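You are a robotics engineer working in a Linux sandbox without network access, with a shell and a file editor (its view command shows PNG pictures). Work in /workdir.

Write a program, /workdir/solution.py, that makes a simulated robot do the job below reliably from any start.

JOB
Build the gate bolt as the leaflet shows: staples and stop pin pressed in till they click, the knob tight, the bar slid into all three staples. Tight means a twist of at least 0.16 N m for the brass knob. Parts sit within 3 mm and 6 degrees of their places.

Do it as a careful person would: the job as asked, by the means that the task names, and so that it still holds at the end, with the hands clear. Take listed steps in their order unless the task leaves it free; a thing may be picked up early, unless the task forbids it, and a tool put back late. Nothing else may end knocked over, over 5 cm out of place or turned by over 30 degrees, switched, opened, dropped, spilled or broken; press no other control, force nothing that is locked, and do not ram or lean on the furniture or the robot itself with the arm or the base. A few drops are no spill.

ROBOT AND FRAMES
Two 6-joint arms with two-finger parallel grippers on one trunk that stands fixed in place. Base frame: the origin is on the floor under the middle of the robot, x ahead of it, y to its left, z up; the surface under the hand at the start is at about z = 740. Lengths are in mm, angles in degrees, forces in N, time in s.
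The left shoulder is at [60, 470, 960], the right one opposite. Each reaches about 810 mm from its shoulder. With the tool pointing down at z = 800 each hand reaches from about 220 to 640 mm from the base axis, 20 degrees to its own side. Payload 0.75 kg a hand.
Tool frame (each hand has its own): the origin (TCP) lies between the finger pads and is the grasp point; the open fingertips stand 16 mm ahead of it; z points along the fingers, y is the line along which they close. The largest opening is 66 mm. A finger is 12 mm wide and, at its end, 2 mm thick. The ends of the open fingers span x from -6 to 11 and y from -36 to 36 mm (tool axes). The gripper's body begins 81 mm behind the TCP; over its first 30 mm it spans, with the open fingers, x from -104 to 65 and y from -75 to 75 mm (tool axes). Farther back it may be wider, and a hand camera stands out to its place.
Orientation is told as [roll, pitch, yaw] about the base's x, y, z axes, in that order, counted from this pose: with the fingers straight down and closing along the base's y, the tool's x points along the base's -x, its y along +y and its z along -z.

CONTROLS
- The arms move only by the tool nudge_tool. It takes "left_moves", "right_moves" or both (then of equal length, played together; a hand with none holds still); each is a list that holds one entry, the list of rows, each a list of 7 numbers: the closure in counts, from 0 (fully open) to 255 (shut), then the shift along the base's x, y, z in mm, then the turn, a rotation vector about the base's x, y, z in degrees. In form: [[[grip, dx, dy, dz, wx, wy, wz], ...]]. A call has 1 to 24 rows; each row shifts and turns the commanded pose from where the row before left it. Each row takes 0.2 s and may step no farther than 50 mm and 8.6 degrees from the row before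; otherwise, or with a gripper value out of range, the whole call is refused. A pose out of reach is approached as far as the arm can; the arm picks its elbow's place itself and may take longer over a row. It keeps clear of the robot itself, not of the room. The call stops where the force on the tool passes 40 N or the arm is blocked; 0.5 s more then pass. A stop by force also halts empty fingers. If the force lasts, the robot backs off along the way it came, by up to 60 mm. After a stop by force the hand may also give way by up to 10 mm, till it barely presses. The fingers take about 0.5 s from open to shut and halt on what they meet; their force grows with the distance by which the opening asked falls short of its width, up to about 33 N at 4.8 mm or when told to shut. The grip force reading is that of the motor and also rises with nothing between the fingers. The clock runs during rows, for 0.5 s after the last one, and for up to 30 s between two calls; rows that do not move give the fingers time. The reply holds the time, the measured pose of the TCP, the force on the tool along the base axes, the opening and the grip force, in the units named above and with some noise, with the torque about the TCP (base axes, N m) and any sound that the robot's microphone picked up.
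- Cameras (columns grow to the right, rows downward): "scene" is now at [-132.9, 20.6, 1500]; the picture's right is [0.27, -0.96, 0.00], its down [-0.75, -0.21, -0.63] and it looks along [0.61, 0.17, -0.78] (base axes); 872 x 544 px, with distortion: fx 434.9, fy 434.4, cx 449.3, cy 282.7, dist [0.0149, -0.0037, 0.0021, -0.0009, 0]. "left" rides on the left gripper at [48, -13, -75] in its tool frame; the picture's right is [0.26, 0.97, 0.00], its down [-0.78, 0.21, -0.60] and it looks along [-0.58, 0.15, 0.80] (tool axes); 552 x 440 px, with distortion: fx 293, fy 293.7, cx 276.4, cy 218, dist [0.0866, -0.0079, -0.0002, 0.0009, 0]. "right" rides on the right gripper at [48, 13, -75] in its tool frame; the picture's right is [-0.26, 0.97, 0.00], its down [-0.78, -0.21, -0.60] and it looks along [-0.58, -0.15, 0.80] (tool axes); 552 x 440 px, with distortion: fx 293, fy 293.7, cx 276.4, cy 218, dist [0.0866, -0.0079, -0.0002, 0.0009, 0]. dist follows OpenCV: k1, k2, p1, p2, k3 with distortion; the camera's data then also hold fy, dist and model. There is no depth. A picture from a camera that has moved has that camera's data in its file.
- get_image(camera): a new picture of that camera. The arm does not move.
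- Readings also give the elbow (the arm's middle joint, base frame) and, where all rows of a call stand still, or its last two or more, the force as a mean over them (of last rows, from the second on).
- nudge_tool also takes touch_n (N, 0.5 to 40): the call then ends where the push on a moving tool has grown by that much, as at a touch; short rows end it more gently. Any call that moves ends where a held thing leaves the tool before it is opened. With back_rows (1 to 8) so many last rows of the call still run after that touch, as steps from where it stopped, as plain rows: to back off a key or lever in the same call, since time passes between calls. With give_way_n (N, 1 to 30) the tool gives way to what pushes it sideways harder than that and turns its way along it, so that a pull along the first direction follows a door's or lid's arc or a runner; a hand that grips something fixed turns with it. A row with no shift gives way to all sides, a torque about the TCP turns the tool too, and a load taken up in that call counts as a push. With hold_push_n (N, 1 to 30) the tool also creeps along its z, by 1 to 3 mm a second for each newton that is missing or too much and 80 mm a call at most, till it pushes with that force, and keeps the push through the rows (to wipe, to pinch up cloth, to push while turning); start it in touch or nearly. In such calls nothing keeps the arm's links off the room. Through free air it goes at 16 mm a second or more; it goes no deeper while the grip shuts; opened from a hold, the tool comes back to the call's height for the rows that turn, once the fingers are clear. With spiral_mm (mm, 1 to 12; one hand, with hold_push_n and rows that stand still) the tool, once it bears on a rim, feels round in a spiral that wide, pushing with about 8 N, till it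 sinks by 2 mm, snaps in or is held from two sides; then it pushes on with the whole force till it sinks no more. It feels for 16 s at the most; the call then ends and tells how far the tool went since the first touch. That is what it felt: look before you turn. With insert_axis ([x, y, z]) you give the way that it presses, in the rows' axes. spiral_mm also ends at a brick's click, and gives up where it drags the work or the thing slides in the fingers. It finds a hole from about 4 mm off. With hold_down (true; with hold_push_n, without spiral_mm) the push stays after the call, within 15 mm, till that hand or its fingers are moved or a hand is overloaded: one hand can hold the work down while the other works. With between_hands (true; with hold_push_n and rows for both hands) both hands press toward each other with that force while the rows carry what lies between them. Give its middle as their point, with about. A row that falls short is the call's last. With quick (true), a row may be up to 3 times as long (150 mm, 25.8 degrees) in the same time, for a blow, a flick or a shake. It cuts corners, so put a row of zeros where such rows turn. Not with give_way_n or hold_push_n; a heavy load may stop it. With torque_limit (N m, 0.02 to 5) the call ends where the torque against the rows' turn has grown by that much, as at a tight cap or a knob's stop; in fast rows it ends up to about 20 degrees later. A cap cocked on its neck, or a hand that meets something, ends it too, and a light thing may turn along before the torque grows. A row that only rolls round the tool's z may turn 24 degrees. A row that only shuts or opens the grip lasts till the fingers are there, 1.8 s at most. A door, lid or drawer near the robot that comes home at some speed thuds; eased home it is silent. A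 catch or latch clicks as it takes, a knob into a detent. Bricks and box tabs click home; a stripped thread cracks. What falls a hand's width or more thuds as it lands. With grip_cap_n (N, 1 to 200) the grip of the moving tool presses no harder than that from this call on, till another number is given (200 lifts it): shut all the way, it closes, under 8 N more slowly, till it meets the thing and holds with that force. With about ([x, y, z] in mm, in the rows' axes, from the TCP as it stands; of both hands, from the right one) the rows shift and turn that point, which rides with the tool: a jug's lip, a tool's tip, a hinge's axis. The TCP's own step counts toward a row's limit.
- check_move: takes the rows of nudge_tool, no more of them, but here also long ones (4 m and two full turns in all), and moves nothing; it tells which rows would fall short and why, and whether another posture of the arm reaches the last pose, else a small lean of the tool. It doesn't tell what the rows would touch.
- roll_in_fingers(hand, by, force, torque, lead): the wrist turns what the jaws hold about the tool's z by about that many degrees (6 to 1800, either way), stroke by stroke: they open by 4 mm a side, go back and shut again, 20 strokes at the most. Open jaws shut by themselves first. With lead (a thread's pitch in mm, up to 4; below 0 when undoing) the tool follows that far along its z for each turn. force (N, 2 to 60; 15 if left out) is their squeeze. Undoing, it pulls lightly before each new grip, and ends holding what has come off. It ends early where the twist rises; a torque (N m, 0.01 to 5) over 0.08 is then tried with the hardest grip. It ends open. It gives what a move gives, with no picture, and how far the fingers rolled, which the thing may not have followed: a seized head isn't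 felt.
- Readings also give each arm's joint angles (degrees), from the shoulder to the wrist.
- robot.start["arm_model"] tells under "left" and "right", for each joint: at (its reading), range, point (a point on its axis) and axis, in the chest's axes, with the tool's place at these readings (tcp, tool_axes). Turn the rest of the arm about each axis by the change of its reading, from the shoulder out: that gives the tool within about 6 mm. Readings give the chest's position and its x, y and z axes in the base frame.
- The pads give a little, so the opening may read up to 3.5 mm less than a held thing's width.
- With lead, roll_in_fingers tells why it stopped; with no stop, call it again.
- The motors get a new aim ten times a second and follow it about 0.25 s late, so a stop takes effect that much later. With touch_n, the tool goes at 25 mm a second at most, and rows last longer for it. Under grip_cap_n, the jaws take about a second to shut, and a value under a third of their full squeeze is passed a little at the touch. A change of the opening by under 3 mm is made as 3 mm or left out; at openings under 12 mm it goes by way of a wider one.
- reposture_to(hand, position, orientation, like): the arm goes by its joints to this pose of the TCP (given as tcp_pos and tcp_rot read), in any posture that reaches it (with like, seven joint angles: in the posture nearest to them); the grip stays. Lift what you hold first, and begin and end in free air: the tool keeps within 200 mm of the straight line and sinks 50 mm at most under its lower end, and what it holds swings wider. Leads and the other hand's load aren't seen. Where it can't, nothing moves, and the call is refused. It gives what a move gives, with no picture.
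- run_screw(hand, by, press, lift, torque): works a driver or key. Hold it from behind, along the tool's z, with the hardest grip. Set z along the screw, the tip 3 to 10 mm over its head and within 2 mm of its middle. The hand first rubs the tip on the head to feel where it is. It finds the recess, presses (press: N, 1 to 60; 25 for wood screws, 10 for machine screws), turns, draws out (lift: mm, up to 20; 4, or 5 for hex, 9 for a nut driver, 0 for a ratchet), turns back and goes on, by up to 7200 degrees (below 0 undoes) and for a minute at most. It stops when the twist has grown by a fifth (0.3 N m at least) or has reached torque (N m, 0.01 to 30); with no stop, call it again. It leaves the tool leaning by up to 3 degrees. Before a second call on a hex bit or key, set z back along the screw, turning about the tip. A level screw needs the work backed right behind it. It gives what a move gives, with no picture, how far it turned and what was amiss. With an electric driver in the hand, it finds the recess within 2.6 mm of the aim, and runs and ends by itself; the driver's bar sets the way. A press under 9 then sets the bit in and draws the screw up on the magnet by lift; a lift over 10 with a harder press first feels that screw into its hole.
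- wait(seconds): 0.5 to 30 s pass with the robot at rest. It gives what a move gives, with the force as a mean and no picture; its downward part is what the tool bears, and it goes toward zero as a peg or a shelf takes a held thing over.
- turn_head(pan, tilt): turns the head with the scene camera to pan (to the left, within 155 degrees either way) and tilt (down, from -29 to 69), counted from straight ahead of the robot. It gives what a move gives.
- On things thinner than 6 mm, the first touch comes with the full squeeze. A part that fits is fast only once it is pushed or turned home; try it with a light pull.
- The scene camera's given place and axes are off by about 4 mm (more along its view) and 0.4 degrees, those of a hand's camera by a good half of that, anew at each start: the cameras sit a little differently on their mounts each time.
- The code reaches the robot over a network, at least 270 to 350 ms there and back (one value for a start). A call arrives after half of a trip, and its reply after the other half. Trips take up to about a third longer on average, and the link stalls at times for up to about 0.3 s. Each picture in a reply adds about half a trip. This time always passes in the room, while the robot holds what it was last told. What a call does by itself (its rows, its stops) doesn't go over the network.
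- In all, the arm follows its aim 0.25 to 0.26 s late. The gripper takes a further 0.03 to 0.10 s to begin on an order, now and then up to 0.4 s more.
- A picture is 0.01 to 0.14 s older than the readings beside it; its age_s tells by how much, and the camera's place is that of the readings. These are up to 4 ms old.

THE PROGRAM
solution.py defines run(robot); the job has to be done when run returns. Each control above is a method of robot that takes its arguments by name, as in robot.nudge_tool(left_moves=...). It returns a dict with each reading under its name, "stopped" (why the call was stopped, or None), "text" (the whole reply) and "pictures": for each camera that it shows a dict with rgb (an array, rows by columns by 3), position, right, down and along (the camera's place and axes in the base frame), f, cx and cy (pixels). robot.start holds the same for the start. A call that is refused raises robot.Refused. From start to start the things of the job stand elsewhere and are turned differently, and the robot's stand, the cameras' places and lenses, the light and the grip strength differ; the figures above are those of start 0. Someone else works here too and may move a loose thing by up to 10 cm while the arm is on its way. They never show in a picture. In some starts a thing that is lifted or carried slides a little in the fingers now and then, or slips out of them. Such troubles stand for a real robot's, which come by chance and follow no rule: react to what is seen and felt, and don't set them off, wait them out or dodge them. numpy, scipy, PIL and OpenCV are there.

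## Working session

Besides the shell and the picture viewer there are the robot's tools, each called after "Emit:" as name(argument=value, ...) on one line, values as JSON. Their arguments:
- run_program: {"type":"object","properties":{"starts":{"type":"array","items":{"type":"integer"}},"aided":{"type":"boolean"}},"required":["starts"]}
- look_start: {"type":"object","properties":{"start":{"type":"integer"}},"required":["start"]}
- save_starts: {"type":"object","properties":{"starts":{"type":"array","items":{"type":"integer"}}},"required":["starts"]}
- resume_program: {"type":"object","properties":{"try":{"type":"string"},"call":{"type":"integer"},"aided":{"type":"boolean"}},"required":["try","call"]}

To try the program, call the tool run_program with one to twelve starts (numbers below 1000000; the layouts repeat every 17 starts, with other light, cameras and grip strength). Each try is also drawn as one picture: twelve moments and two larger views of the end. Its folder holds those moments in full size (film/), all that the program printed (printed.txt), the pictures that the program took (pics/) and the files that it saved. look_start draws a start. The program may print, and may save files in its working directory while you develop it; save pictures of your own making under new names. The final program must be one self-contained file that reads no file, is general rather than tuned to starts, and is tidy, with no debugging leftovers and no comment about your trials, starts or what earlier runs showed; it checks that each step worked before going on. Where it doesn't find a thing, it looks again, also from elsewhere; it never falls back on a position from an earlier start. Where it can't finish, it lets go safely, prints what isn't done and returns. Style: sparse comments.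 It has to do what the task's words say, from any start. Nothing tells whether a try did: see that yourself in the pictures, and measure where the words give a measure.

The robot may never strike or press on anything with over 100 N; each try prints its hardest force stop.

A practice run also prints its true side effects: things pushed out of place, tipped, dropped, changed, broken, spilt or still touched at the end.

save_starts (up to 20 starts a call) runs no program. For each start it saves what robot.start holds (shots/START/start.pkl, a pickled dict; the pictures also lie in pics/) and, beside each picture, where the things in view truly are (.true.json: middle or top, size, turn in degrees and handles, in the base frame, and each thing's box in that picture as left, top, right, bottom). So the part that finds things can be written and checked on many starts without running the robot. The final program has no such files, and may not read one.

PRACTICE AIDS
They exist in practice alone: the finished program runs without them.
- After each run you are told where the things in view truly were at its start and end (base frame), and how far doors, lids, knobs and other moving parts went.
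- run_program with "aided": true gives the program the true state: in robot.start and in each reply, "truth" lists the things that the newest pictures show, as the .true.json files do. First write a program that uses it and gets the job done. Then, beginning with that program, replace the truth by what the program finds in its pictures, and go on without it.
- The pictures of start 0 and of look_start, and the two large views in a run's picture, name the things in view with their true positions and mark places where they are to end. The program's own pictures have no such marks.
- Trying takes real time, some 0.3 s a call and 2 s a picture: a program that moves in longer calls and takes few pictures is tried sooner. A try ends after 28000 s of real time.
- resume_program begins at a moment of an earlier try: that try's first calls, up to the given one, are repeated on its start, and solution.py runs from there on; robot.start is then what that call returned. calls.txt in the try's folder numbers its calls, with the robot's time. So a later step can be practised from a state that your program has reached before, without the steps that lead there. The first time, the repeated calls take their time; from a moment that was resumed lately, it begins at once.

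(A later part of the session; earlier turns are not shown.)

```bash
cd /workdir && cat src/a_geom.py src/b_shapes.py src/e_arm.py
```

```text
import collections
import contextlib
import copy
import functools
import itertools
import math

import cv2
import numpy as np
from numpy.linalg import inv, norm, solve
from scipy.spatial.transform import Rotation

RAD = np.pi / 180
EX, EY, EZ = np.eye(3)
TABLE = 740.0


# Poses are 4x4 matrices; lengths in mm, angles in degrees.

def rot(v):
    return cv2.Rodrigues(np.asarray(v, float) * RAD)[0]


def rotvec(R):
    s = np.array([R[2, 1] - R[1, 2], R[0, 2] - R[2, 0], R[1, 0] - R[0, 1]]) / 2
    c, n = (R[0, 0] + R[1, 1] + R[2, 2] - 1) / 2, norm(s)
    if c < -0.99:
        return Rotation.from_matrix(R[:3, :3]).as_rotvec() / RAD
    return s * (np.arctan2(n, c) / n if n > 1e-12 else 1) / RAD


def pose(p=(0, 0, 0), r=(0, 0, 0)):
    M = np.eye(4)
    M[:3, :3] = r if np.ndim(r) == 2 else rot(r)
    M[:3, 3] = p
    return M


def turn(x=0, y=0, z=0):
    return pose(r=(x, y, z))


def shift(x=0, y=0, z=0):
    return pose((x, y, z))


def twist(x):
    return pose(x[:3], x[3:])


def untwist(M):
    return np.r_[M[:3, 3], rotvec(M)]


def apply(M, X):
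    return np.asarray(X, float) @ M[:3, :3].T + M[:3, 3]


def skew(v):
    return np.array([[0, -v[2], v[1]], [v[2], 0, -v[0]], [-v[1], v[0], 0]])


def adjoint(M):
    A = np.zeros((6, 6))
    A[:3, :3] = A[3:, 3:] = M[:3, :3]
    A[:3, 3:] = skew(M[:3, 3]) @ M[:3, :3] * RAD
    return A


def heading(v):
    return np.arctan2(v[1], v[0]) / RAD


def flat(p):
    """A point or direction on the table as a complex number."""
    return p[0] + 1j * p[1]


def wrap(a, period=360):
    return (a + period / 2) % period - period / 2


def angle(a, b):
    return np.arccos(np.clip(a @ b / norm(a) / norm(b), -1, 1)) / RAD


def gap(A, B):
    return norm(A[:3, 3] - B[:3, 3]), norm(rotvec(A[:3, :3].T @ B[:3, :3]))


def between(A, B, t):
    return pose(A[:3, 3] + t * (B[:3, 3] - A[:3, 3]), rot(t * rotvec(B[:3, :3] @ A[:3, :3].T)) @ A[:3, :3])


SIDE = {'left': -1, 'right': 1}
DOWN = turn(y=180)
UPPER, FORE, HAND = np.hypot(60, 300), 300.0, 199.7
CRANK = np.arctan2(60, 300) / RAD
FLANGE = pose((HAND, 0, 0), (0, 90, 0))
MOUNT = {'left': twist([47.7, -12.6, -75.25, -31.15, -23.99, 72.42]),
         'right': twist([47.7, 12.6, -75.25, -25.68, -33.36, 100.8])}


def shoulder(hand):
    return np.array([60, -470.0 * SIDE[hand], 960])


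def forward(hand, q):
    """The tool's pose, and the point and axis of each joint."""
    s = SIDE[hand]
    M, points, axes = np.eye(4), [], []
    links = (shoulder(hand), (0, 0, 0), (60, 0, 300), (FORE, 0, 0), (0, 0, 0), (0, 0, 0))
    for link, axis, a in zip(links, (s * EZ, EY, EY, s * EX, EY, s * EX), q - np.array([0, 0, 90, 0, 0, 0])):
        M = M @ pose(link, axis * a)
        points.append(M[:3, 3])
        axes.append(M[:3, :3] @ axis)
    return M @ FLANGE, np.array(points), np.array(axes)


def jacobian(hand, q):
    M, points, axes = forward(hand, q)
    return np.c_[np.cross(axes, M[:3, 3] - points) * RAD, axes].T


def inverse(hand, M):
    s = SIDE[hand]
    (xx, yx, zx, px), (xy, yy, zy, py), (xz, yz, zz, pz) = M[:3].tolist()
    wx, wy, wz = px - HAND * zx - 60, py - HAND * zy + 470 * s, pz - HAND * zz - 960
    d = math.hypot(wx, wy, wz)
    if not 60 < d < UPPER + FORE:
        return None
    waist = math.atan2(wy, wx)
    lift = math.asin(wz / d) + math.acos((UPPER ** 2 + d * d - FORE ** 2) / (2 * UPPER * d))
    elbow = math.pi - math.acos((UPPER ** 2 + FORE ** 2 - d * d) / (2 * UPPER * FORE))
    cw, sw, cp, sp = math.cos(waist), math.sin(waist), math.cos(elbow - lift), math.sin(elbow - lift)
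    along = lambda x, y, z: cp * (cw * x + sw * y) - sp * z
    roll = math.atan2(cw * zy - sw * zx, -sp * (cw * zx + sw * zy) - cp * zz)
    return np.array([s * waist, (90 - CRANK) * RAD - lift, elbow + CRANK * RAD, s * roll,
                     math.acos(max(-1, min(1, along(zx, zy, zz)))), s * math.atan2(along(yx, yy, yz), -along(xx, xy, xz))]) / RAD


def joints_at(hand, M, q):
    """The joint angles near q that give the pose M."""
    scale = np.array([1, 1, 1, 3, 3, 3])
    for _ in range(3):
        A, J = forward(hand, q)[0], jacobian(hand, q) * scale[:, None]
        miss = np.r_[M[:3, 3] - A[:3, 3], rotvec(M[:3, :3] @ A[:3, :3].T)] * scale
        q = q + solve(J.T @ J + 0.01 * np.eye(6), J.T @ miss)
    return q


# A shape is a list of convex pieces: (corner points, material).

def box(x0, x1, y0, y1, z0, z1):
    return np.array(list(itertools.product((x0, x1), (y0, y1), (z0, z1))), float)


def lathe(x, y, profile, n=16):
    a = np.arange(n) * 2 * np.pi / n
    return np.array([[x + r * np.cos(t), y + r * np.sin(t), z] for r, z in profile for t in a])


def placed(shape, M):
    return [(apply(M, X), material) for X, material in shape]


def plate(half, peg_x, leg_xs):
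    slab = np.concatenate([lathe(x, y, [(5, 0), (5, 5)]) for x in (5 - half, half - 5) for y in (-22, 22)])
    return ([(slab, 'metal')] + [(lathe(x, y, [(3.35, 5)]), 'hole') for x in (-peg_x, peg_x) for y in (-PEG_Y, PEG_Y)]
            + [(lathe(x, y, [(3.1, 5)]), 'hole') for x in leg_xs for y in (-LEG_Y, LEG_Y)])


BOARD_H = 28.0
PIN_X, STAPLE_X, LEG_Y = -125.0, (-55.0, 35.0, 102.0), 12.6
PEG_X, PEG_Y = (-73.0, 53.0, 85.0, 119.0), 19.0
BOARD = ([(box(-150, 150, -58, 58, -26.8, 0), 'wood'), (lathe(PIN_X, 0, [(3.1, 0)]), 'hole')]
         + [(lathe(x, y, [(2.62, 0)]), 'hole') for x in STAPLE_X for y in (-LEG_Y, LEG_Y)]
         + [(lathe(x, y, [(3, 0), (3, 4.7), (1.3, 8.6)]), 'metal') for x in PEG_X for y in (-PEG_Y, PEG_Y)])
BACK, KEEPER = plate(75, 63, (-45, 45)), plate(26, 17, (0,))
BAR_X, BORE_X = 20.0, -18.0
BORE = [(lathe(BORE_X, 0, [(3.8, 6)]), 'hole')]
BAR_BODY = [(box(-95, 87, -9, 9, -6, 6), 'unseen'), (box(87, 95, -5.5, 5.5, -3.2, 3.2), 'unseen')]
BAR_CORNERS = np.r_[BAR_BODY[0][0], BAR_BODY[1][0][4:]]
BAR_FACES = [(normal, [(BAR_CORNERS[BAR_CORNERS @ normal > 0], 'steel')] + BORE * (normal is EZ)) for normal in (EZ, -EZ, EY, -EY)]
BAR = BAR_BODY + BAR_FACES[0][1]
STAPLE = ([(np.r_[box(-7, 7, -16, 16, 13.2, 15.4), box(-7, 7, -12, 12, 18.2, 18.2)], 'metal')]
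          + [(box(-7, 7, 10 * s, 16 * s, 0, 13.2), 'metal') for s in (1, -1)]
          + [(lathe(0, y, [(2.33, 0), (2.33, -13.6), (1.2, -16)]), 'metal') for y in (-LEG_Y, LEG_Y)])
KNOB = [(lathe(0, 0, [(3.5, 32.6), (9.2, 30.9), (13.4, 25.9), (13.4, 16.2), (5.6, 10)], 24), 'brass'),
        (lathe(0, 0, [(5.6, 10), (5.6, 5)]), 'brass'), (lathe(0, 0, [(5.6, 5), (7.8, 2.3), (7.8, 0)]), 'brass'),
        (lathe(0, 0, [(2.85, 0), (2.85, -7)]), 'metal')]
PIN = [(lathe(0, 0, [(1.5, 19.7), (4.6, 18.2), (7.5, 15.5), (7.5, 0)]), 'metal'),
       (lathe(0, 0, [(2.85, 0), (2.85, -11.5), (1.45, -13.8)]), 'metal')]
REST = ([(box(-108, 108, y - 6, y + 6, 0, 14), 'wood') for y in (-56, -15, 15, 56)]
        + [(box(x - 8, x + 8, -56, 56, 0, 5), 'wood') for x in (-60, 60)])
RACK = ([(box(-120, 120, -28, 28, 0, 24), 'wood'), (lathe(50, 0, [(3.9, 24)]), 'hole'), (lathe(98, 0, [(5, 24)]), 'hole')]
        + [(lathe(x, y, [(3.55, 24)]), 'hole') for x in (-95, -45, 5) for y in (-LEG_Y, LEG_Y)])

# The gripper, in the tool's frame. TIP lies between the ends of the fingers.
TIP = np.array([3.5, 0, 16.2])
BLADE = np.r_[box(-1.4, 8.4, -0.1, 2, 16.2, 16.2), box(-24.7, -24.7, 6.4, 27.6, -48, -48), box(20, 20, 7.2, 27.6, -42, -42)]
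PUSHER = np.array([[-1.4, 0, 16.2], [8.4, 0, 16.2], [-4.1, 0, 8.7], [9.9, 0, 8.7]])
KNUCKLE = np.r_[lathe(17.3, -50.5, [(10.9, 8.2), (10.9, 25.5)])[:, [0, 2, 1]], box(-28, 20, 7, 25.5, -70, -48)]


def fingers(opening, pieces=(BLADE, KNUCKLE)):
    return [(X * [1, s, 1] + [0, s * opening / 2, 0], 'metal') for s in (1, -1) for X in pieces]


def lattice(x0, x1, y0, y1, z0, z1, step=16):
    axes = [np.linspace(a, b, int(np.ceil((b - a) / step)) + 1) for a, b in ((x0, x1), (y0, y1), (z0, z1))]
    X = np.array(list(itertools.product(*axes)))
    return X[((X == X.min(0)) | (X == X.max(0))).any(1)]


BODY = np.concatenate([lattice(-24, 24, -75, 75, -100, -72), lattice(-38, 32, -36, 36, -140, -84, 24), lattice(-34, 34, -34, 34, -240, -150, 34)]
                      + [lattice(x, x, -27, 27, z, z) for x, z in ((38, -78), (52, -70), (65, -82), (52, -95), (-55, -100),
                                                                   (-70, -92), (-85, -84), (-104, -96), (-104, -112), (-80, -135))])
FINGER = np.unique(np.concatenate([lattice(-1.4 - 25 * t, 8.4 + 14 * t, 6 * t, 2 + 29 * t, *[16.2 - 62 * t] * 2, 14)
                                   for t in np.r_[0, 0.06, 0.13, 0.2:1.2:0.12]]), axis=0)


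REACH, EMPTY = 585.0, 1.2
SLACK = np.array([0.26, 0.76, 0.34, 0.1, 0.06, 0.24])
LIMITS = np.array([(-170, -90, 15, -175, 5, -175), (170, 85, 172, 175, 122, 175)])
STIFFNESS = np.array([80, 220, 260, 55, 75, 30]) * RAD


class Trouble(Exception):
    pass


def heard(reply):
    return [line for line in reply['text'].splitlines() if line.startswith('heard')]


class Arm:
    """One arm. Poses given to it and taken from it are true poses, corrected by its calibration."""

    def __init__(self, robot, hand, cal, sounds):
        self.robot, self.hand, self.cal, self.sounds, self.grip = robot, hand, cal, sounds, 0
        self.part = self.hold = self.taken = None
        self.read(robot.start)
        self.aim, self.bias = self.q.copy(), np.zeros(6)

    def read(self, reply):
        self.reply = reply
        tilt = Rotation.from_euler('xyz', reply[self.hand + '_tcp_rot'], degrees=True).as_matrix()
        q = np.delete(np.array(reply[self.hand + '_joint angles'], float), 2)
        self.q = joints_at(self.hand, pose(reply[self.hand + '_tcp_pos'], tilt) @ DOWN, q)
        self.opening = reply[self.hand + '_opening']
        self.sounds += heard(reply)

    @property
    def tool(self):
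        return self.pose_at(self.q)

    @property
    def tip(self):
        return apply(self.tool, TIP)

    def pose_at(self, q):
        return self.cal.base[self.hand] @ forward(self.hand, q + self.cal.of(self.hand)[:6])[0]

    def solve(self, M):
        q = inverse(self.hand, self.cal.unbase[self.hand] @ M)
        return None if q is None else q - self.cal.of(self.hand)[:6]

    def ease(self, *poses):
        """How far the postures stay from the joints' limits and from a straight elbow or wrist, in degrees."""
        least = 90
        for M in poses:
            q = self.solve(M)
            if q is None:
                return -90
            waist, lift, elbow, roll, pitch, spin = q.tolist()
            least = min(least, 120 - abs(waist), 2 * (66 - lift), lift + 60, elbow - 36, 165 - elbow,
                        160 - abs(roll), 1.5 * (pitch - 16), 121 - pitch, 168 - abs(spin))
        return least

    def look(self):
        reply = self.robot.get_image(camera=self.hand)
        self.sounds += heard(reply)
        view = View(reply['pictures'][self.hand])
        view.camera, view.state = self.hand, joints_at(self.hand, view.told @ inv(MOUNT[self.hand]), self.q)
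        view.eye = self.cal.eye(self.hand, view.state)[0]
        view.tool = view.eye @ inv(self.cal.mount(self.hand))
        view.hidden = view.mask(placed(fingers(self.opening), view.tool), 3)
        return view

    def send(self, aims, still=0, **options):
        """Commands a series of joint angles. Returns why the move was stopped, if it was."""
        steps, last = [], self.aim
        for aim in aims:
            poses = [forward(self.hand, q)[0] for q in [last] + self.sweep(aim, last, 45, 8)]
            steps += [np.r_[b[:3, 3] - a[:3, 3], rotvec(b[:3, :3] @ a[:3, :3].T)] for a, b in zip(poses, poses[1:])]
            last = aim
        rows = [[float(self.grip)] + [round(float(x), 3) for x in step] for step in steps + [np.zeros(6)] * still]
        self.aim = last
        for k in range(0, len(rows), 24):
            self.read(self.robot.nudge_tool(**{self.hand + '_moves': [rows[k:k + 24]]}, **options))
            if self.reply['stopped'] or 'out of reach' in self.reply['text']:
                self.aim, self.bias = self.q.copy(), np.zeros(6)
                return self.reply['stopped'] or 'it fell short'

    def follow(self, path):
        """Each joint is led by its friction slack while it moves. What it then still misses goes into its bias,
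        though only in part where it may be noise."""
        points = forward(self.hand, path[-1])[1]
        slack = SLACK * [1, 0.2 + 0.8 * norm((points[3] - points[0])[:2]) / 480, 1, 1, 1, 1]
        lead, last, aims = np.zeros(6), self.q, []
        for q in path:
            step = q - last
            lead = lead + np.clip(abs(step) / 0.05, 0, 1) ** 2 * (np.sign(step) * slack - lead)
            aims.append(q + self.bias + lead)
            last = q
        stopped = self.send(aims + [aims[-1]] * 2 + [path[-1] + self.bias])
        if stopped:
            raise Trouble(f'the {self.hand} arm was stopped: {stopped}')
        miss = path[-1] - self.q
        self.bias = self.bias + miss * (1 - 0.6 * np.exp(-np.mean(miss ** 2) / 0.3 ** 2))

    def line(self, M, step=25, swing=5):
        A = self.tool
        far, turned = gap(A, M)
        n = int(np.ceil(max(far / step, turned / swing, 1)))
        path = [self.solve(between(A, M, t)) for t in np.arange(1, n + 1) / n]
        if any(q is None for q in path):
            raise Trouble('a pose is out of reach')
        return list(np.unwrap([self.q] + path, axis=0, period=360)[1:])

    def sweep(self, q1, q0=None, step=35, swing=6.5):
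        q0 = self.q if q0 is None else q0
        parts = 8 if abs(q1 - q0).max() > 10 else 1
        poses = [forward(self.hand, q0 + (q1 - q0) * t)[0] for t in np.linspace(0, 1, parts + 1)]
        rate = max(max(far / step, turned / swing) for far, turned in map(gap, poses, poses[1:]))
        n = int(np.ceil(max(parts * rate, 1)))
        return [q0 + (q1 - q0) * t for t in np.arange(1, n + 1) / n]

    def raised(self, q, height):
        """The joints for the same pose higher up, drawn in as far as the reach demands."""
        M = shift(z=height) @ self.pose_at(q)
        wrist = apply(M, -HAND * EZ) - shoulder(self.hand)
        M[:3, 3] -= wrist * max(0, 1 - REACH / norm(wrist))
        high = self.solve(M)
        return np.clip(q + wrap(high - q), *LIMITS) if height else q

    def route(self, goal, things):
        """Joint angles that lead to the goal, over the things where need be."""
        X = np.r_[BODY, finger_points(self.opening), apply(self.hold, self.part.skin) if self.part else finger_points(65.9 * (1 - self.grip / 255))]
        room = lambda qs: clearance(spread([self.pose_at(q) for q in qs], X), things)
        need = min(30, room([self.q]) - 1, room([goal]) - 1)
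        best = None
        for rise, fall in ((0, 0), (40, 40), (80, 80), (80, 140), (140, 80), (140, 140), (200, 200)):
            a, b = self.raised(self.q, rise), self.raised(goal, fall)
            middle = self.sweep(b, a)
            path = (self.sweep(a) if rise else []) + middle + (self.sweep(goal, b) if fall else [])
            margin = min(room(path) - need, room(middle) - min(35, 10 + 2.5 * len(middle)))
            if best is None or margin > best[0]:
                best = margin, path
            if margin >= 0:
                break
        return best[1]

    def travel(self, M, things):
        goal = self.solve(M)
        if goal is None:
            raise Trouble('a pose is out of reach')
        self.follow(self.route(goal, things))

    def miss(self, M, point=TIP):
        return np.r_[apply(M, point) - apply(self.tool, point), rotvec(M[:3, :3] @ self.tool[:3, :3].T)]

    def trim(self, M, point, tolerance):
        """The joint angles that bring a point of the tool to its place, moving the stickier joints least."""
        A, points, axes = forward(self.hand, self.q + self.cal.of(self.hand)[:6])
        J = np.c_[np.cross(axes, apply(A, point) - points) * RAD, axes].T / tolerance[:, None]
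        miss, best = self.miss(M, point) / tolerance, None
        for big in itertools.product((0, 1), repeat=3):
            free = np.r_[big, 1, 1, 1]
            step = solve((J * free).T @ (J * free) + 0.1 * np.eye(6), (J * free).T @ miss)
            cost = norm(miss - J @ step) ** 2 + 0.35 * sum(big)
            if best is None or cost < best[0]:
                best = cost, self.q + step
        return best[1]

    def settle(self, M, within, height, point=TIP):
        """Corrects the pose until it is near enough, asking for less with each try."""
        tolerance = np.array([within, within, height, 1.5 * within + 0.3, 1.5 * within + 0.3, within + 0.1])
        for leniency in (1, 1, 1, 1, 1.2, 1.4, 1.6, 1.9, 2.3, 3):
            miss = self.miss(M, point)
            if max(norm(miss[:2]) / within, *abs(miss / tolerance)) < leniency:
                return
            far = norm(miss[:3]) > 4 or norm(miss[3:]) > 3
            self.follow(self.line(M, 8, 3) if far else [self.trim(M, point, tolerance)])
        raise Trouble(f'the {self.hand} hand does not get to its place')

    def lower(self, M, point=TIP, step=2.5):
        """Goes down to a pose in small, corrected steps until it meets something. Returns how far it stays above."""
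        free, stalls = self.bias, 0
        above = -self.miss(M, point)[2]
        while above > 0.4 and stalls < 3:
            self.follow([self.trim(shift(z=max(above - step, -0.5)) @ M, point, np.array([0.6, 0.6, 0.7, 1.2, 1.2, 0.7]))])
            above, before = -self.miss(M, point)[2], above
            stalls = stalls + 1 if before - above < 0.5 else 0
            if before - above > 0.6 * step:
                free = self.bias
        self.relax(free)
        return above

    def glide(self, A, B, step=12):
        """Follows the line from one pose to another in corrected steps."""
        n = int(np.ceil(max(gap(A, B)[0] / step, 1)))
        for t in np.arange(1, n + 1) / n:
            self.follow(self.line(between(A, B, t), 4))

    def shove(self, M, way, length):
        """Pushes along a line from a pose, in ever smaller steps. Returns how far it got."""
        gone = lambda: -self.miss(M)[:3] @ way
        for _ in range(int(length / 6) + 9):
            if length - gone() < 0.6:
                break
            self.follow(self.line(pose(way * (gone() + min(0.6 * (length - gone()) + 0.3, 9))) @ M, 3))
        return gone()

    def relax(self, bias):
        self.bias = bias
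        self.send([self.q + bias], still=1)

    def rise(self, height, back=0):
        self.follow(self.line(self.pose_at(self.raised(self.solve(self.tool @ shift(z=-back)), height)), 12))

    def lean(self, force, point=TIP):
        """The joint offsets that make a point of the tool push with a force."""
        M, points, axes = forward(self.hand, self.q)
        return np.cross(axes, apply(M, point) - points) @ force / 1000 / STIFFNESS

    def open_to(self, width):
        grip, self.grip = self.grip, float(np.clip(255 * (1 - width / 65.9), 0, 255))
        if grip != self.grip or abs(self.opening - width) > 3:
            self.send([], still=3)
```

```bash
cd /workdir && cat src/f_room.py src/j_job.py
```

```text
class Thing:
    """`lying` is its usual pose on a point of the table and `odd` lists the others.
    `carry` lists grips to move it with, `mount` those to build it in with."""

    def __init__(self, name, shape, lying=np.eye(4), carry=(), mount=None, odd=()):
        self.name, self.lying, self.odd, self.pose = name, lying, list(odd), lying
        self.carry, self.mount, self.mark = carry, mount or carry, None
        self.reshape(shape)

    def reshape(self, shape):
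        self.shape = shape
        solids = [X for X, material in shape if material not in ('hole', 'steel')]
        self.lo, self.hi = np.array([X.min(0) for X in solids]), np.array([X.max(0) for X in solids])
        self.middle = (self.lo.min(0) + self.hi.max(0)) / 2
        self.radius, self.corners = norm(self.hi.max(0) - self.middle), np.concatenate(solids)
        self.skin = np.concatenate([lattice(*np.c_[lo, hi].ravel(), 12) for lo, hi in zip(self.lo, self.hi)])

    @property
    def centre(self):
        return apply(self.pose, self.middle)

    @property
    def solid(self):
        return placed(self.shape, self.pose)

    def at(self, M):
        other = copy.copy(self)
        other.pose = M
        return other

    def showing(self, M):
        """Its shape as it shows in a pose. Steep faces of the bar mirror the table and give no edge."""
        if self.name != 'bar':
            return self.shape
        return BAR_BODY + [piece for normal, pieces in BAR_FACES if M[2, :3] @ normal > 0.35 for piece in pieces]

    def distance(self, X, horizon=60):
        X = X[norm(X - self.centre, axis=1) < self.radius + horizon]
        if not len(X):
            return horizon
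        X = apply(inv(self.pose), X)[:, None]
        out = np.maximum(self.lo - X, X - self.hi)
        return min(horizon, (norm(np.maximum(out, 0), axis=2) + np.minimum(out.max(2), 0)).min())


def spread(poses, X):
    poses = np.reshape(poses, (-1, 4, 4))
    return (np.einsum('pij,nj->pni', poses[:, :3, :3], X) + poses[:, None, :3, 3]).reshape(-1, 3)


def finger_points(opening):
    return np.concatenate([FINGER * [1, s, 1] + [0, s * opening / 2, 0] for s in (1, -1)])


def clearance(X, things, table=True):
    return min([X[:, 2].min() - TABLE if table else 60] + [thing.distance(X) for thing in things])


def grasp(point, approach, closing):
    """The tool's pose with the ends of the fingers at a point."""
    z = np.asarray(approach, float) / norm(approach)
    y = closing - z * (z @ closing)
    R = np.c_[np.cross(y, z), y, z] / [norm(y), norm(y), 1]
    return pose(point - R @ TIP, R)


def aimed(hand, point, distance, yaw, lean, tilt):
    """The tool's pose at which its camera sees a point just beyond the fingertips."""
    camera = MOUNT[hand][:3, 3]
    ray = 0.25 * EX - camera / norm(camera)
    R = rot(yaw * EZ) @ rot(lean * EX) @ rot(tilt * EY) @ DOWN[:3, :3]
    return pose(point - R @ (camera + ray * distance / norm(ray)), R)


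Grip = collections.namedtuple('Grip', 'pose width opening weight')


def grips(point, down, across, width, tilts, gaps=(8, 4.5), weight=1.0, rise=0.0):
    """Grips across a part. A leaning tool is set higher by `rise` times the sine of its lean."""
    return [Grip(grasp(point - down * rise * abs(np.sin(tilt * RAD)), rot(across * tilt) @ down, across * sign), width,
                 min(width + 2 * gap, 65.9), weight * (1 - abs(tilt) / 70) * (1 if gap == gaps[0] else 0.8))
            for tilt in tilts for sign in (1, -1) for gap in gaps]


def slanted(point, width):
    """The grip on a lying part that leaves the hand clear of the board once the part stands upright."""
    approach = rot(40 * EY) @ EX
    return [Grip(grasp(point, approach, np.cross(EX, approach)), width, width + 2 * gap, weight) for gap, weight in ((8, 1), (4.5, 0.8))]


def plate_grips(x, across, width):
    return grips((x, 0, 1), -EZ, across, width, (0, 8, -8, 16, -16, 24, -24), (8,), 1 - abs(x) / 25, 4.9)


def bar_grips(x):
    return grips((x, 0, -1.5), -EZ, EY, 18, (0, 10, -10, 20, -20, 30, -30), (7, 4.5), rise=4.9)


def on_side(height, middle):
    return shift(z=height) @ turn(y=90) @ shift(z=-middle)


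def small_grips(*spots):
    return [grip for point, across, width, weight in spots for grip in grips(point, EX, across, width, LEANS, weight=weight, rise=3)]


LEANS = (0, 12, -12, 24, -24, 36, -36, 48, -48)
KINDS = {thing.name: thing for thing in (
    Thing('board', BOARD, shift(z=BOARD_H)),
    Thing('rack', RACK),
    Thing('rest', REST),
    Thing('back plate', BACK, carry=[grip for x in (0, 10, -10) for grip in plate_grips(x, EY, 54)]),
    Thing('keeper plate', KEEPER, carry=plate_grips(0, EY, 54) + plate_grips(0, EX, 52)),
    Thing('bar', BAR, shift(z=6), bar_grips(0), odd=[shift(z=9) @ turn(x=90)]),
    Thing('knob', KNOB, on_side(13, 12.8), small_grips(((7.5, 0, 21), EY, 26, 1), ((5, 0, 3), EY, 15, 0.5), ((3, 0, 12.8), EZ, 39.6, 0.3)),
          slanted((2.5, 0, 18.5), 26), [shift(z=32.6) @ DOWN]),
    Thing('staple', STAPLE, on_side(7, 1.1),
          small_grips(((4.5, 0, 8), EY, 32, 1), ((4, 0, 15.7), EZ, 5, 0.5), ((4, 13, 6), EY, 6, 0.45), ((4, -13, 6), EY, 6, 0.45)),
          slanted((0, 0, 9), 32), [shift(z=18.2) @ DOWN, shift(z=16) @ turn(x=90)]),
    Thing('pin', PIN, on_side(8, 3), small_grips(((5, 0, 8), EY, 15.5, 1), ((4, 0, -7), EY, 5.7, 0.45), ((3, 0, 3), EZ, 34, 0.3)),
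          slanted((2, 0, 7), 15.5)))}
ROBOT = Thing('robot', [(box(0, 188, -700, 700, 700, 842), 'metal')] + [(box(0, 203, y - 90, y + 90, 700, 900), 'metal') for y in (-470, 470)])
MIDWAY = Thing('midway', [(box(270, 450, -90, 90, TABLE, TABLE + 20), 'green')])


def best_of(options, bound, exact):
    """The option whose exact merit is highest and above zero. `bound` is a quick upper limit of that merit."""
    top, choice = 0, None
    for limit, option in sorted(((bound(option), option) for option in options), key=lambda pair: -pair[0]):
        if limit <= top:
            break
        merit = min(limit, exact(option))
        if merit > top:
            top, choice = merit, option
    return choice


def plain_grips(part):
    """Grips from above on a part as it happens to lie, and how to set it down so that it falls onto its usual side."""
    X, found = apply(part.pose, part.corners), []
    for axis, askew in itertools.product(part.pose[:3, :3].T, (0, 20, -20)):
        across = rot(askew * EZ) @ np.r_[axis[:2], 0] / (norm(axis[:2]) + 1e-9)
        width = np.ptp(X @ across)
        if norm(axis[:2]) > 0.6 and width < 50:
            point = np.r_[part.centre[:2], max(part.centre[2] - 2, X[:, 2].max() - 11)]
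            found += [grip._replace(pose=inv(part.pose) @ grip.pose)
                      for grip in grips(point, -EZ, across, width, LEANS, (6, 3.5), 0.4 - width / 250 - abs(askew) / 200, 3)]
    up = part.lying[:3, :3] @ part.pose[2, :3]
    tilt, axis = angle(up, EZ), np.cross(up, EZ)
    landing = pose(r=axis / (norm(axis) + 1e-9) * min(tilt, max(tilt - 42, 15))) @ part.lying if tilt < 120 else turn(x=180)
    return found, shift(z=1 - apply(landing, part.corners)[:, 2].min()) @ landing


class Handling(Survey):
    """One arm builds. The other only brings things within its reach."""

    def __init__(self, robot):
        super().__init__(robot)
        self.shunned = collections.deque(maxlen=4)

    @contextlib.contextmanager
    def trying(self, M):
        """A pose at which something goes wrong is shunned for a while."""
        self.shunned.append(M)
        yield
        self.shunned.pop()

    def leeway(self, M, opening, part=None):
        """How much room the hand has at a pose and on its way down to it. Zero is the least that will do."""
        if any(max(gap(M, other)) < 6 for other in self.shunned):
            return -10
        things = self.besides(part)
        tips = clearance(spread([shift(z=z) @ M for z in (2, 12)], finger_points(opening)), things, table=False)
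        return min(3 * (tips - 1.5), clearance(spread([M, shift(z=30) @ M], BODY), things) - 7)

    def see_hold(self, arm, view):
        """Measures how the part sits in the fingers. They keep it centred, but it can slide and swing between them."""
        M, tips = view.tool @ arm.hold, view.tool @ pose(TIP)
        A = adjoint(pose(tips[:3, 3] - M[:3, 3], tips[:3, :3]))
        found = fit([view], arm.part.shape, M, A @ np.diag([1.5, 0.4, 1.5, 1, 3, 1]) ** 2 @ A.T)
        if found.score < 0.3:
            raise Trouble(f'the {arm.part.name} has slid in the fingers')
        arm.hold = inv(view.tool) @ found.pose

    def reach_down(self, arm, G):
        arm.settle(shift(z=14) @ G, 1.5, 3)
        if arm.lower(shift(z=1) @ G, step=4.5) > 1.5:
            raise Trouble('something is in the way of the fingers')
        arm.settle(G, 1.0, 0.8)

    def pick(self, arm, part, grip, landing):
        self.use(arm).open_to(grip.opening)
        arm.travel(shift(z=38) @ part.pose @ grip.pose, self.things)
        with self.trying(part.pose @ grip.pose):
            self.confirm(arm.look(), part)
            G = part.pose @ grip.pose
            self.reach_down(arm, G)
            off = untwist(pose(-TIP) @ inv(arm.tool) @ G @ pose(TIP)) * [1, 0, 1, 0, 1, 0]
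            arm.open_to(0)
            if not max(grip.width - 4.5 if landing is part.lying else 0, EMPTY) < arm.opening < grip.width + 2:
                raise Trouble(f'the grip on the {part.name} failed')
        arm.part, arm.hold = part, pose(TIP) @ twist(off) @ pose(-TIP) @ inv(grip.pose)
        arm.taken = grip, landing
        self.things.remove(part)
        arm.rise(35)

    def release(self, arm, by=9):
        part, arm.part = arm.part, None
        part.pose = arm.tool @ arm.hold
        self.things.append(part)
        arm.open_to(arm.opening + by)

    def put_down(self, arm, place, by=9):
        part, G = arm.part, place @ arm.taken[1] @ inv(arm.hold)
        arm.travel(shift(z=25) @ G, self.things)
        arm.settle(shift(z=5) @ G, 2, 2)
        arm.lower(G)
        self.release(arm, by)
        part.pose = place @ part.lying
        if arm.taken[1] is not part.lying:
            arm.rise(0, 22)
        arm.rise(35)

    def seatings(self, part, seats):
        """The pairs of grip and seat with which the builder can put a part in, each with its merit."""
        arm, found = self.builder, []
        for grip, seat in itertools.product(part.mount, seats):
            G = shift(z=4) @ self.board.pose @ seat @ grip.pose
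            ease = min(arm.ease(G, shift(z=30) @ G), 18)
            if ease > 0:
                found.append((min(ease, self.leeway(G, grip.width + 8, part)), grip, seat))
        return [option for option in found if option[0] > 0]

    def plan_mount(self, part, seatings):
        """The seating whose grip also takes the part from where it lies."""
        return best_of(seatings, lambda o: o[1].weight * min(o[0], self.builder.ease(part.pose @ o[1].pose) - 2),
                       lambda o: o[1].weight * self.leeway(part.pose @ o[1].pose, o[1].opening, part))

    def takes(self, part):
        """The ways to take a part with either arm: their merit, the arm, the grip and the pose in which to set it down."""
        plain, landing = plain_grips(part)
        options = [(grip, part.lying) for grip in part.carry] + [(grip, landing) for grip in plain]
        found = []
        for arm, (grip, landing) in itertools.product(self.arms, options):
            ease = min(arm.ease(part.pose @ grip.pose), 16)
            if ease > 0:
                found.append((min(ease, self.leeway(part.pose @ grip.pose, grip.opening, part)), arm, grip, landing))
        return sorted((take for take in found if take[0] > 0), key=lambda take: -take[0] * take[2].weight)[:16]

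    def plan_move(self, part, takes, ready=(), keep_free=()):
        """One of the takes and a free place on the table, if `ready` grips are given a place where the builder can use one."""
        others = self.besides(part)
        near = lambda arm, x, y: abs(x + 1j * y - flat(shoulder(arm.hand))) < 720
        places = [pose((x, y, TABLE), (0, 0, yaw)) for x in range(295, 600, 22) for y in range(-594, 595, 22)
                  if any(near(take[1], x, y) for take in takes) and (near(self.builder, x, y) or not ready) for yaw in range(0, 360, 30)]
        usable = lambda M: [(self.builder.ease(M @ grip.pose) - 4, grip) for grip in ready]
        places = [(M, max([min(ease, 16) for ease, _ in usable(M @ part.lying)], default=16)) for M in places]
        places = [place for place in places if place[1] > 0]

        @functools.cache
        def room(k):
            M = places[k][0] @ part.lying
            X = apply(M, part.skin)
            free = min(clearance(X, [*others, *keep_free], table=False) - 12, X[:, 0].min() - 270)
            if free <= 0 or not ready:
                return free
            return min(free, max(self.leeway(M @ grip.pose, grip.opening, part) for ease, grip in usable(M) if ease > 0))

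        def weight(grip, k):
            return grip.weight / (1 + gap(places[k][0], part.pose)[0] / 2000)

        def bound(option):
            (merit, arm, grip, landing), k = option
            return weight(grip, k) * min(merit, places[k][1], arm.ease(places[k][0] @ landing @ grip.pose))

        def exact(option):
            (_, _, grip, landing), k = option
            return room(k) if room(k) <= 0 else weight(grip, k) * min(room(k), self.leeway(places[k][0] @ landing @ grip.pose, grip.width + 9, part))

        choice = best_of(itertools.product(takes, range(len(places))), bound, exact)
        return choice and (*choice[0][1:], places[choice[1]][0])

    def move(self, part, ready, keep_free=()):
        """Lays a part where it suits the `ready` grips, or else nearer to the builder, or else just off the ground to keep free."""
        takes = self.takes(part)
        if not takes:
            self.drag(part)
            return True
        plan = self.plan_move(part, takes, ready, keep_free)
        if not plan and all(take[1] is not self.builder for take in takes):
            plan = self.plan_move(part, takes, part.carry[:20:2], keep_free)
        if not plan and keep_free:
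            plan = self.plan_move(part, takes, (), keep_free)
        if plan:
            arm, grip, landing, place = plan
            self.pick(arm, part, grip, landing)
            self.put_down(arm, place)
        return bool(plan)

    def plan_touch(self, arm, top, part=None):
        """A pose with the shut fingers on a point, as upright as the arm and the room allow."""
        options = [(grasp(top - rot(across * tilt) @ np.cross(EZ, across) * 4 * np.sign(tilt), rot(across * tilt) @ -EZ, across), 1 - abs(tilt) / 50)
                   for across in (rot(a * EZ) @ EX for a in range(0, 360, 30)) for tilt in (0, 8, -8, 16, -16, 24, -24, 32, -32)]
        choice = best_of([option for option in options if arm.ease(option[0]) > 0],
                         lambda o: o[1] * min(arm.ease(o[0]), 18) / (1 + norm(arm.solve(o[0]) - arm.q) / 2000),
                         lambda o: o[1] * self.leeway(shift(z=5) @ o[0], 0, part))
        return choice and choice[0]

    def drag(self, part):
        """Draws a part that no grip can take into the open, under the shut fingers."""
        arm, X = self.nearer_arm(part.centre), apply(part.pose, part.skin)
        near = X[norm((X - part.centre)[:, :2], axis=1) < 25]
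        room = lambda X: min(clearance(X, self.besides(part), table=False), X[:, 0].min() - 250, 30)
        way = max((rot(a * EZ) @ EX * 40 for a in range(0, 360, 20)), key=lambda way: 2 * room(X + way / 4) + room(near + way) + room(X + way))
        top = np.r_[part.centre[:2], near[:, 2].max()]
        G = self.plan_touch(arm, top, part)
        if G is None:
            raise Trouble(f'the fingers find no hold on the {part.name}')
        point = apply(inv(G), top)
        self.use(arm).open_to(0)
        arm.travel(shift(z=30) @ G, self.things)
        arm.settle(shift(z=8) @ G, 1, 2, point)
        arm.lower(shift(z=-3) @ G, point)
        arm.send([arm.aim + q - arm.q + arm.lean(-9 * EZ, point) for q in [arm.q] + arm.line(pose(way) @ arm.tool, 3)], still=2)
        part.pose = pose(0.45 * way) @ part.pose
        arm.rise(35)

    def turn_over(self, bar):
        """No grip can turn a bar that lies on its bore far enough, so it is tipped off the side of the board or the rack."""
        def bound(option):
            (merit, arm, grip, landing), place, _ = option
            return grip.weight * min(merit, arm.ease(place @ landing @ grip.pose))

        def exact(option):
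            (_, _, grip, landing), place, below = option
            room = min(clearance(below, self.besides(bar), table=False), below[:, 0].min() - 260)
            return grip.weight * min(room, self.leeway(place @ landing @ grip.pose, 50, bar))

        edges = [support.pose @ turn(z=side) @ shift(x, *support.hi[0, 1:]) for support in self.named('board') + self.named('rack')
                 for side in (0, 180) for x in (0, 25, -25)]
        choice = best_of([(take, edge @ shift(y=4) @ turn(z=yaw), apply(edge, lattice(-100, 100, 15, 55, -15, -14)))
                          for take in self.takes(bar) for edge in edges for yaw in (0, 180)], bound, exact)
        if choice:
            (_, arm, grip, landing), place, below = choice
            self.pick(arm, bar, grip, landing)
            self.put_down(arm, place, 32)
            bar.pose = pose(((below.mean(0) + place[:3, 3]) / 2 * [1, 1, 0] + TABLE * EZ), place[:3, :3]) @ bar.lying
        return bool(choice)

    def make_room(self, part):
        """Takes another part away from where both arms reach."""
        inside = [other for other in self.besides(part) if other.carry and MIDWAY.distance(apply(other.pose, other.skin)) < 10]
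        for other in sorted(inside, key=lambda other: norm(other.centre - MIDWAY.centre)):
            self.locate(other)
            if self.takes(other) and self.move(other, other.mount[:2], [MIDWAY]):
                return
        raise Trouble(f'there is no room for the {part.name}')

    def seat_of(self, part, seats):
        """The seat in which a part stands, perhaps not yet all the way down."""
        for seat in seats:
            off = untwist(inv(self.board.pose @ seat) @ part.pose)
            upright = norm(off[3:]) < (4 if part.name in LEANING else 14)
            if upright and norm(off[:2]) < 3 and off[2] < (2.5 if part.name in LEANING else 9):
                return seat

    def fetch(self, part, seats, done):
        """Takes a part in the builder's hand, if need be after laying it elsewhere. Returns the seat that suits the grip,
        or nothing if the part turns out to be in one of the places in `done`."""
        seatings = sorted(self.seatings(part, seats), key=lambda option: -option[0] * option[1].weight)
        if not seatings:
            raise Trouble(f'the place of the {part.name} is out of reach')
        for _ in range(8):
            self.locate(part)
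            if self.seat_of(part, done) is not None:
                return None
            plan = self.plan_mount(part, seatings)
            if plan:
                self.pick(self.builder, part, plan[1], part.lying)
                return plan[2]
            if part.name == 'bar' and part.pose[2, 2] < -0.9 and self.turn_over(part):
                continue
            if not self.move(part, list({id(grip): grip for _, grip, _ in seatings}.values())[:3]):
                self.make_room(part)
        raise Trouble(f'there is no good grip on the {part.name}')

    def let_go(self, arm):
        """Leaves a hand empty and clear of the things: what it still holds is laid on the table."""
        arm.send([], still=3)
        part = arm.part
        if part and arm.opening > EMPTY:
            arm.rise(30)
            part.pose = arm.tool @ arm.hold
            plan = self.plan_move(part, [(16, arm, *arm.taken)])
            if not plan:
                raise Trouble(f'there is no room to lay the {part.name} down')
            self.put_down(arm, plan[3])
        elif part:
            part.pose, arm.part = pose((*(arm.tool @ arm.hold)[:2, 3], TABLE)) @ part.lying, None
            self.lost.append(part)
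        if arm.tip[2] < TABLE + 85:
            if arm.opening > EMPTY:
                arm.open_to(arm.opening + 9)
            arm.rise(45)
```

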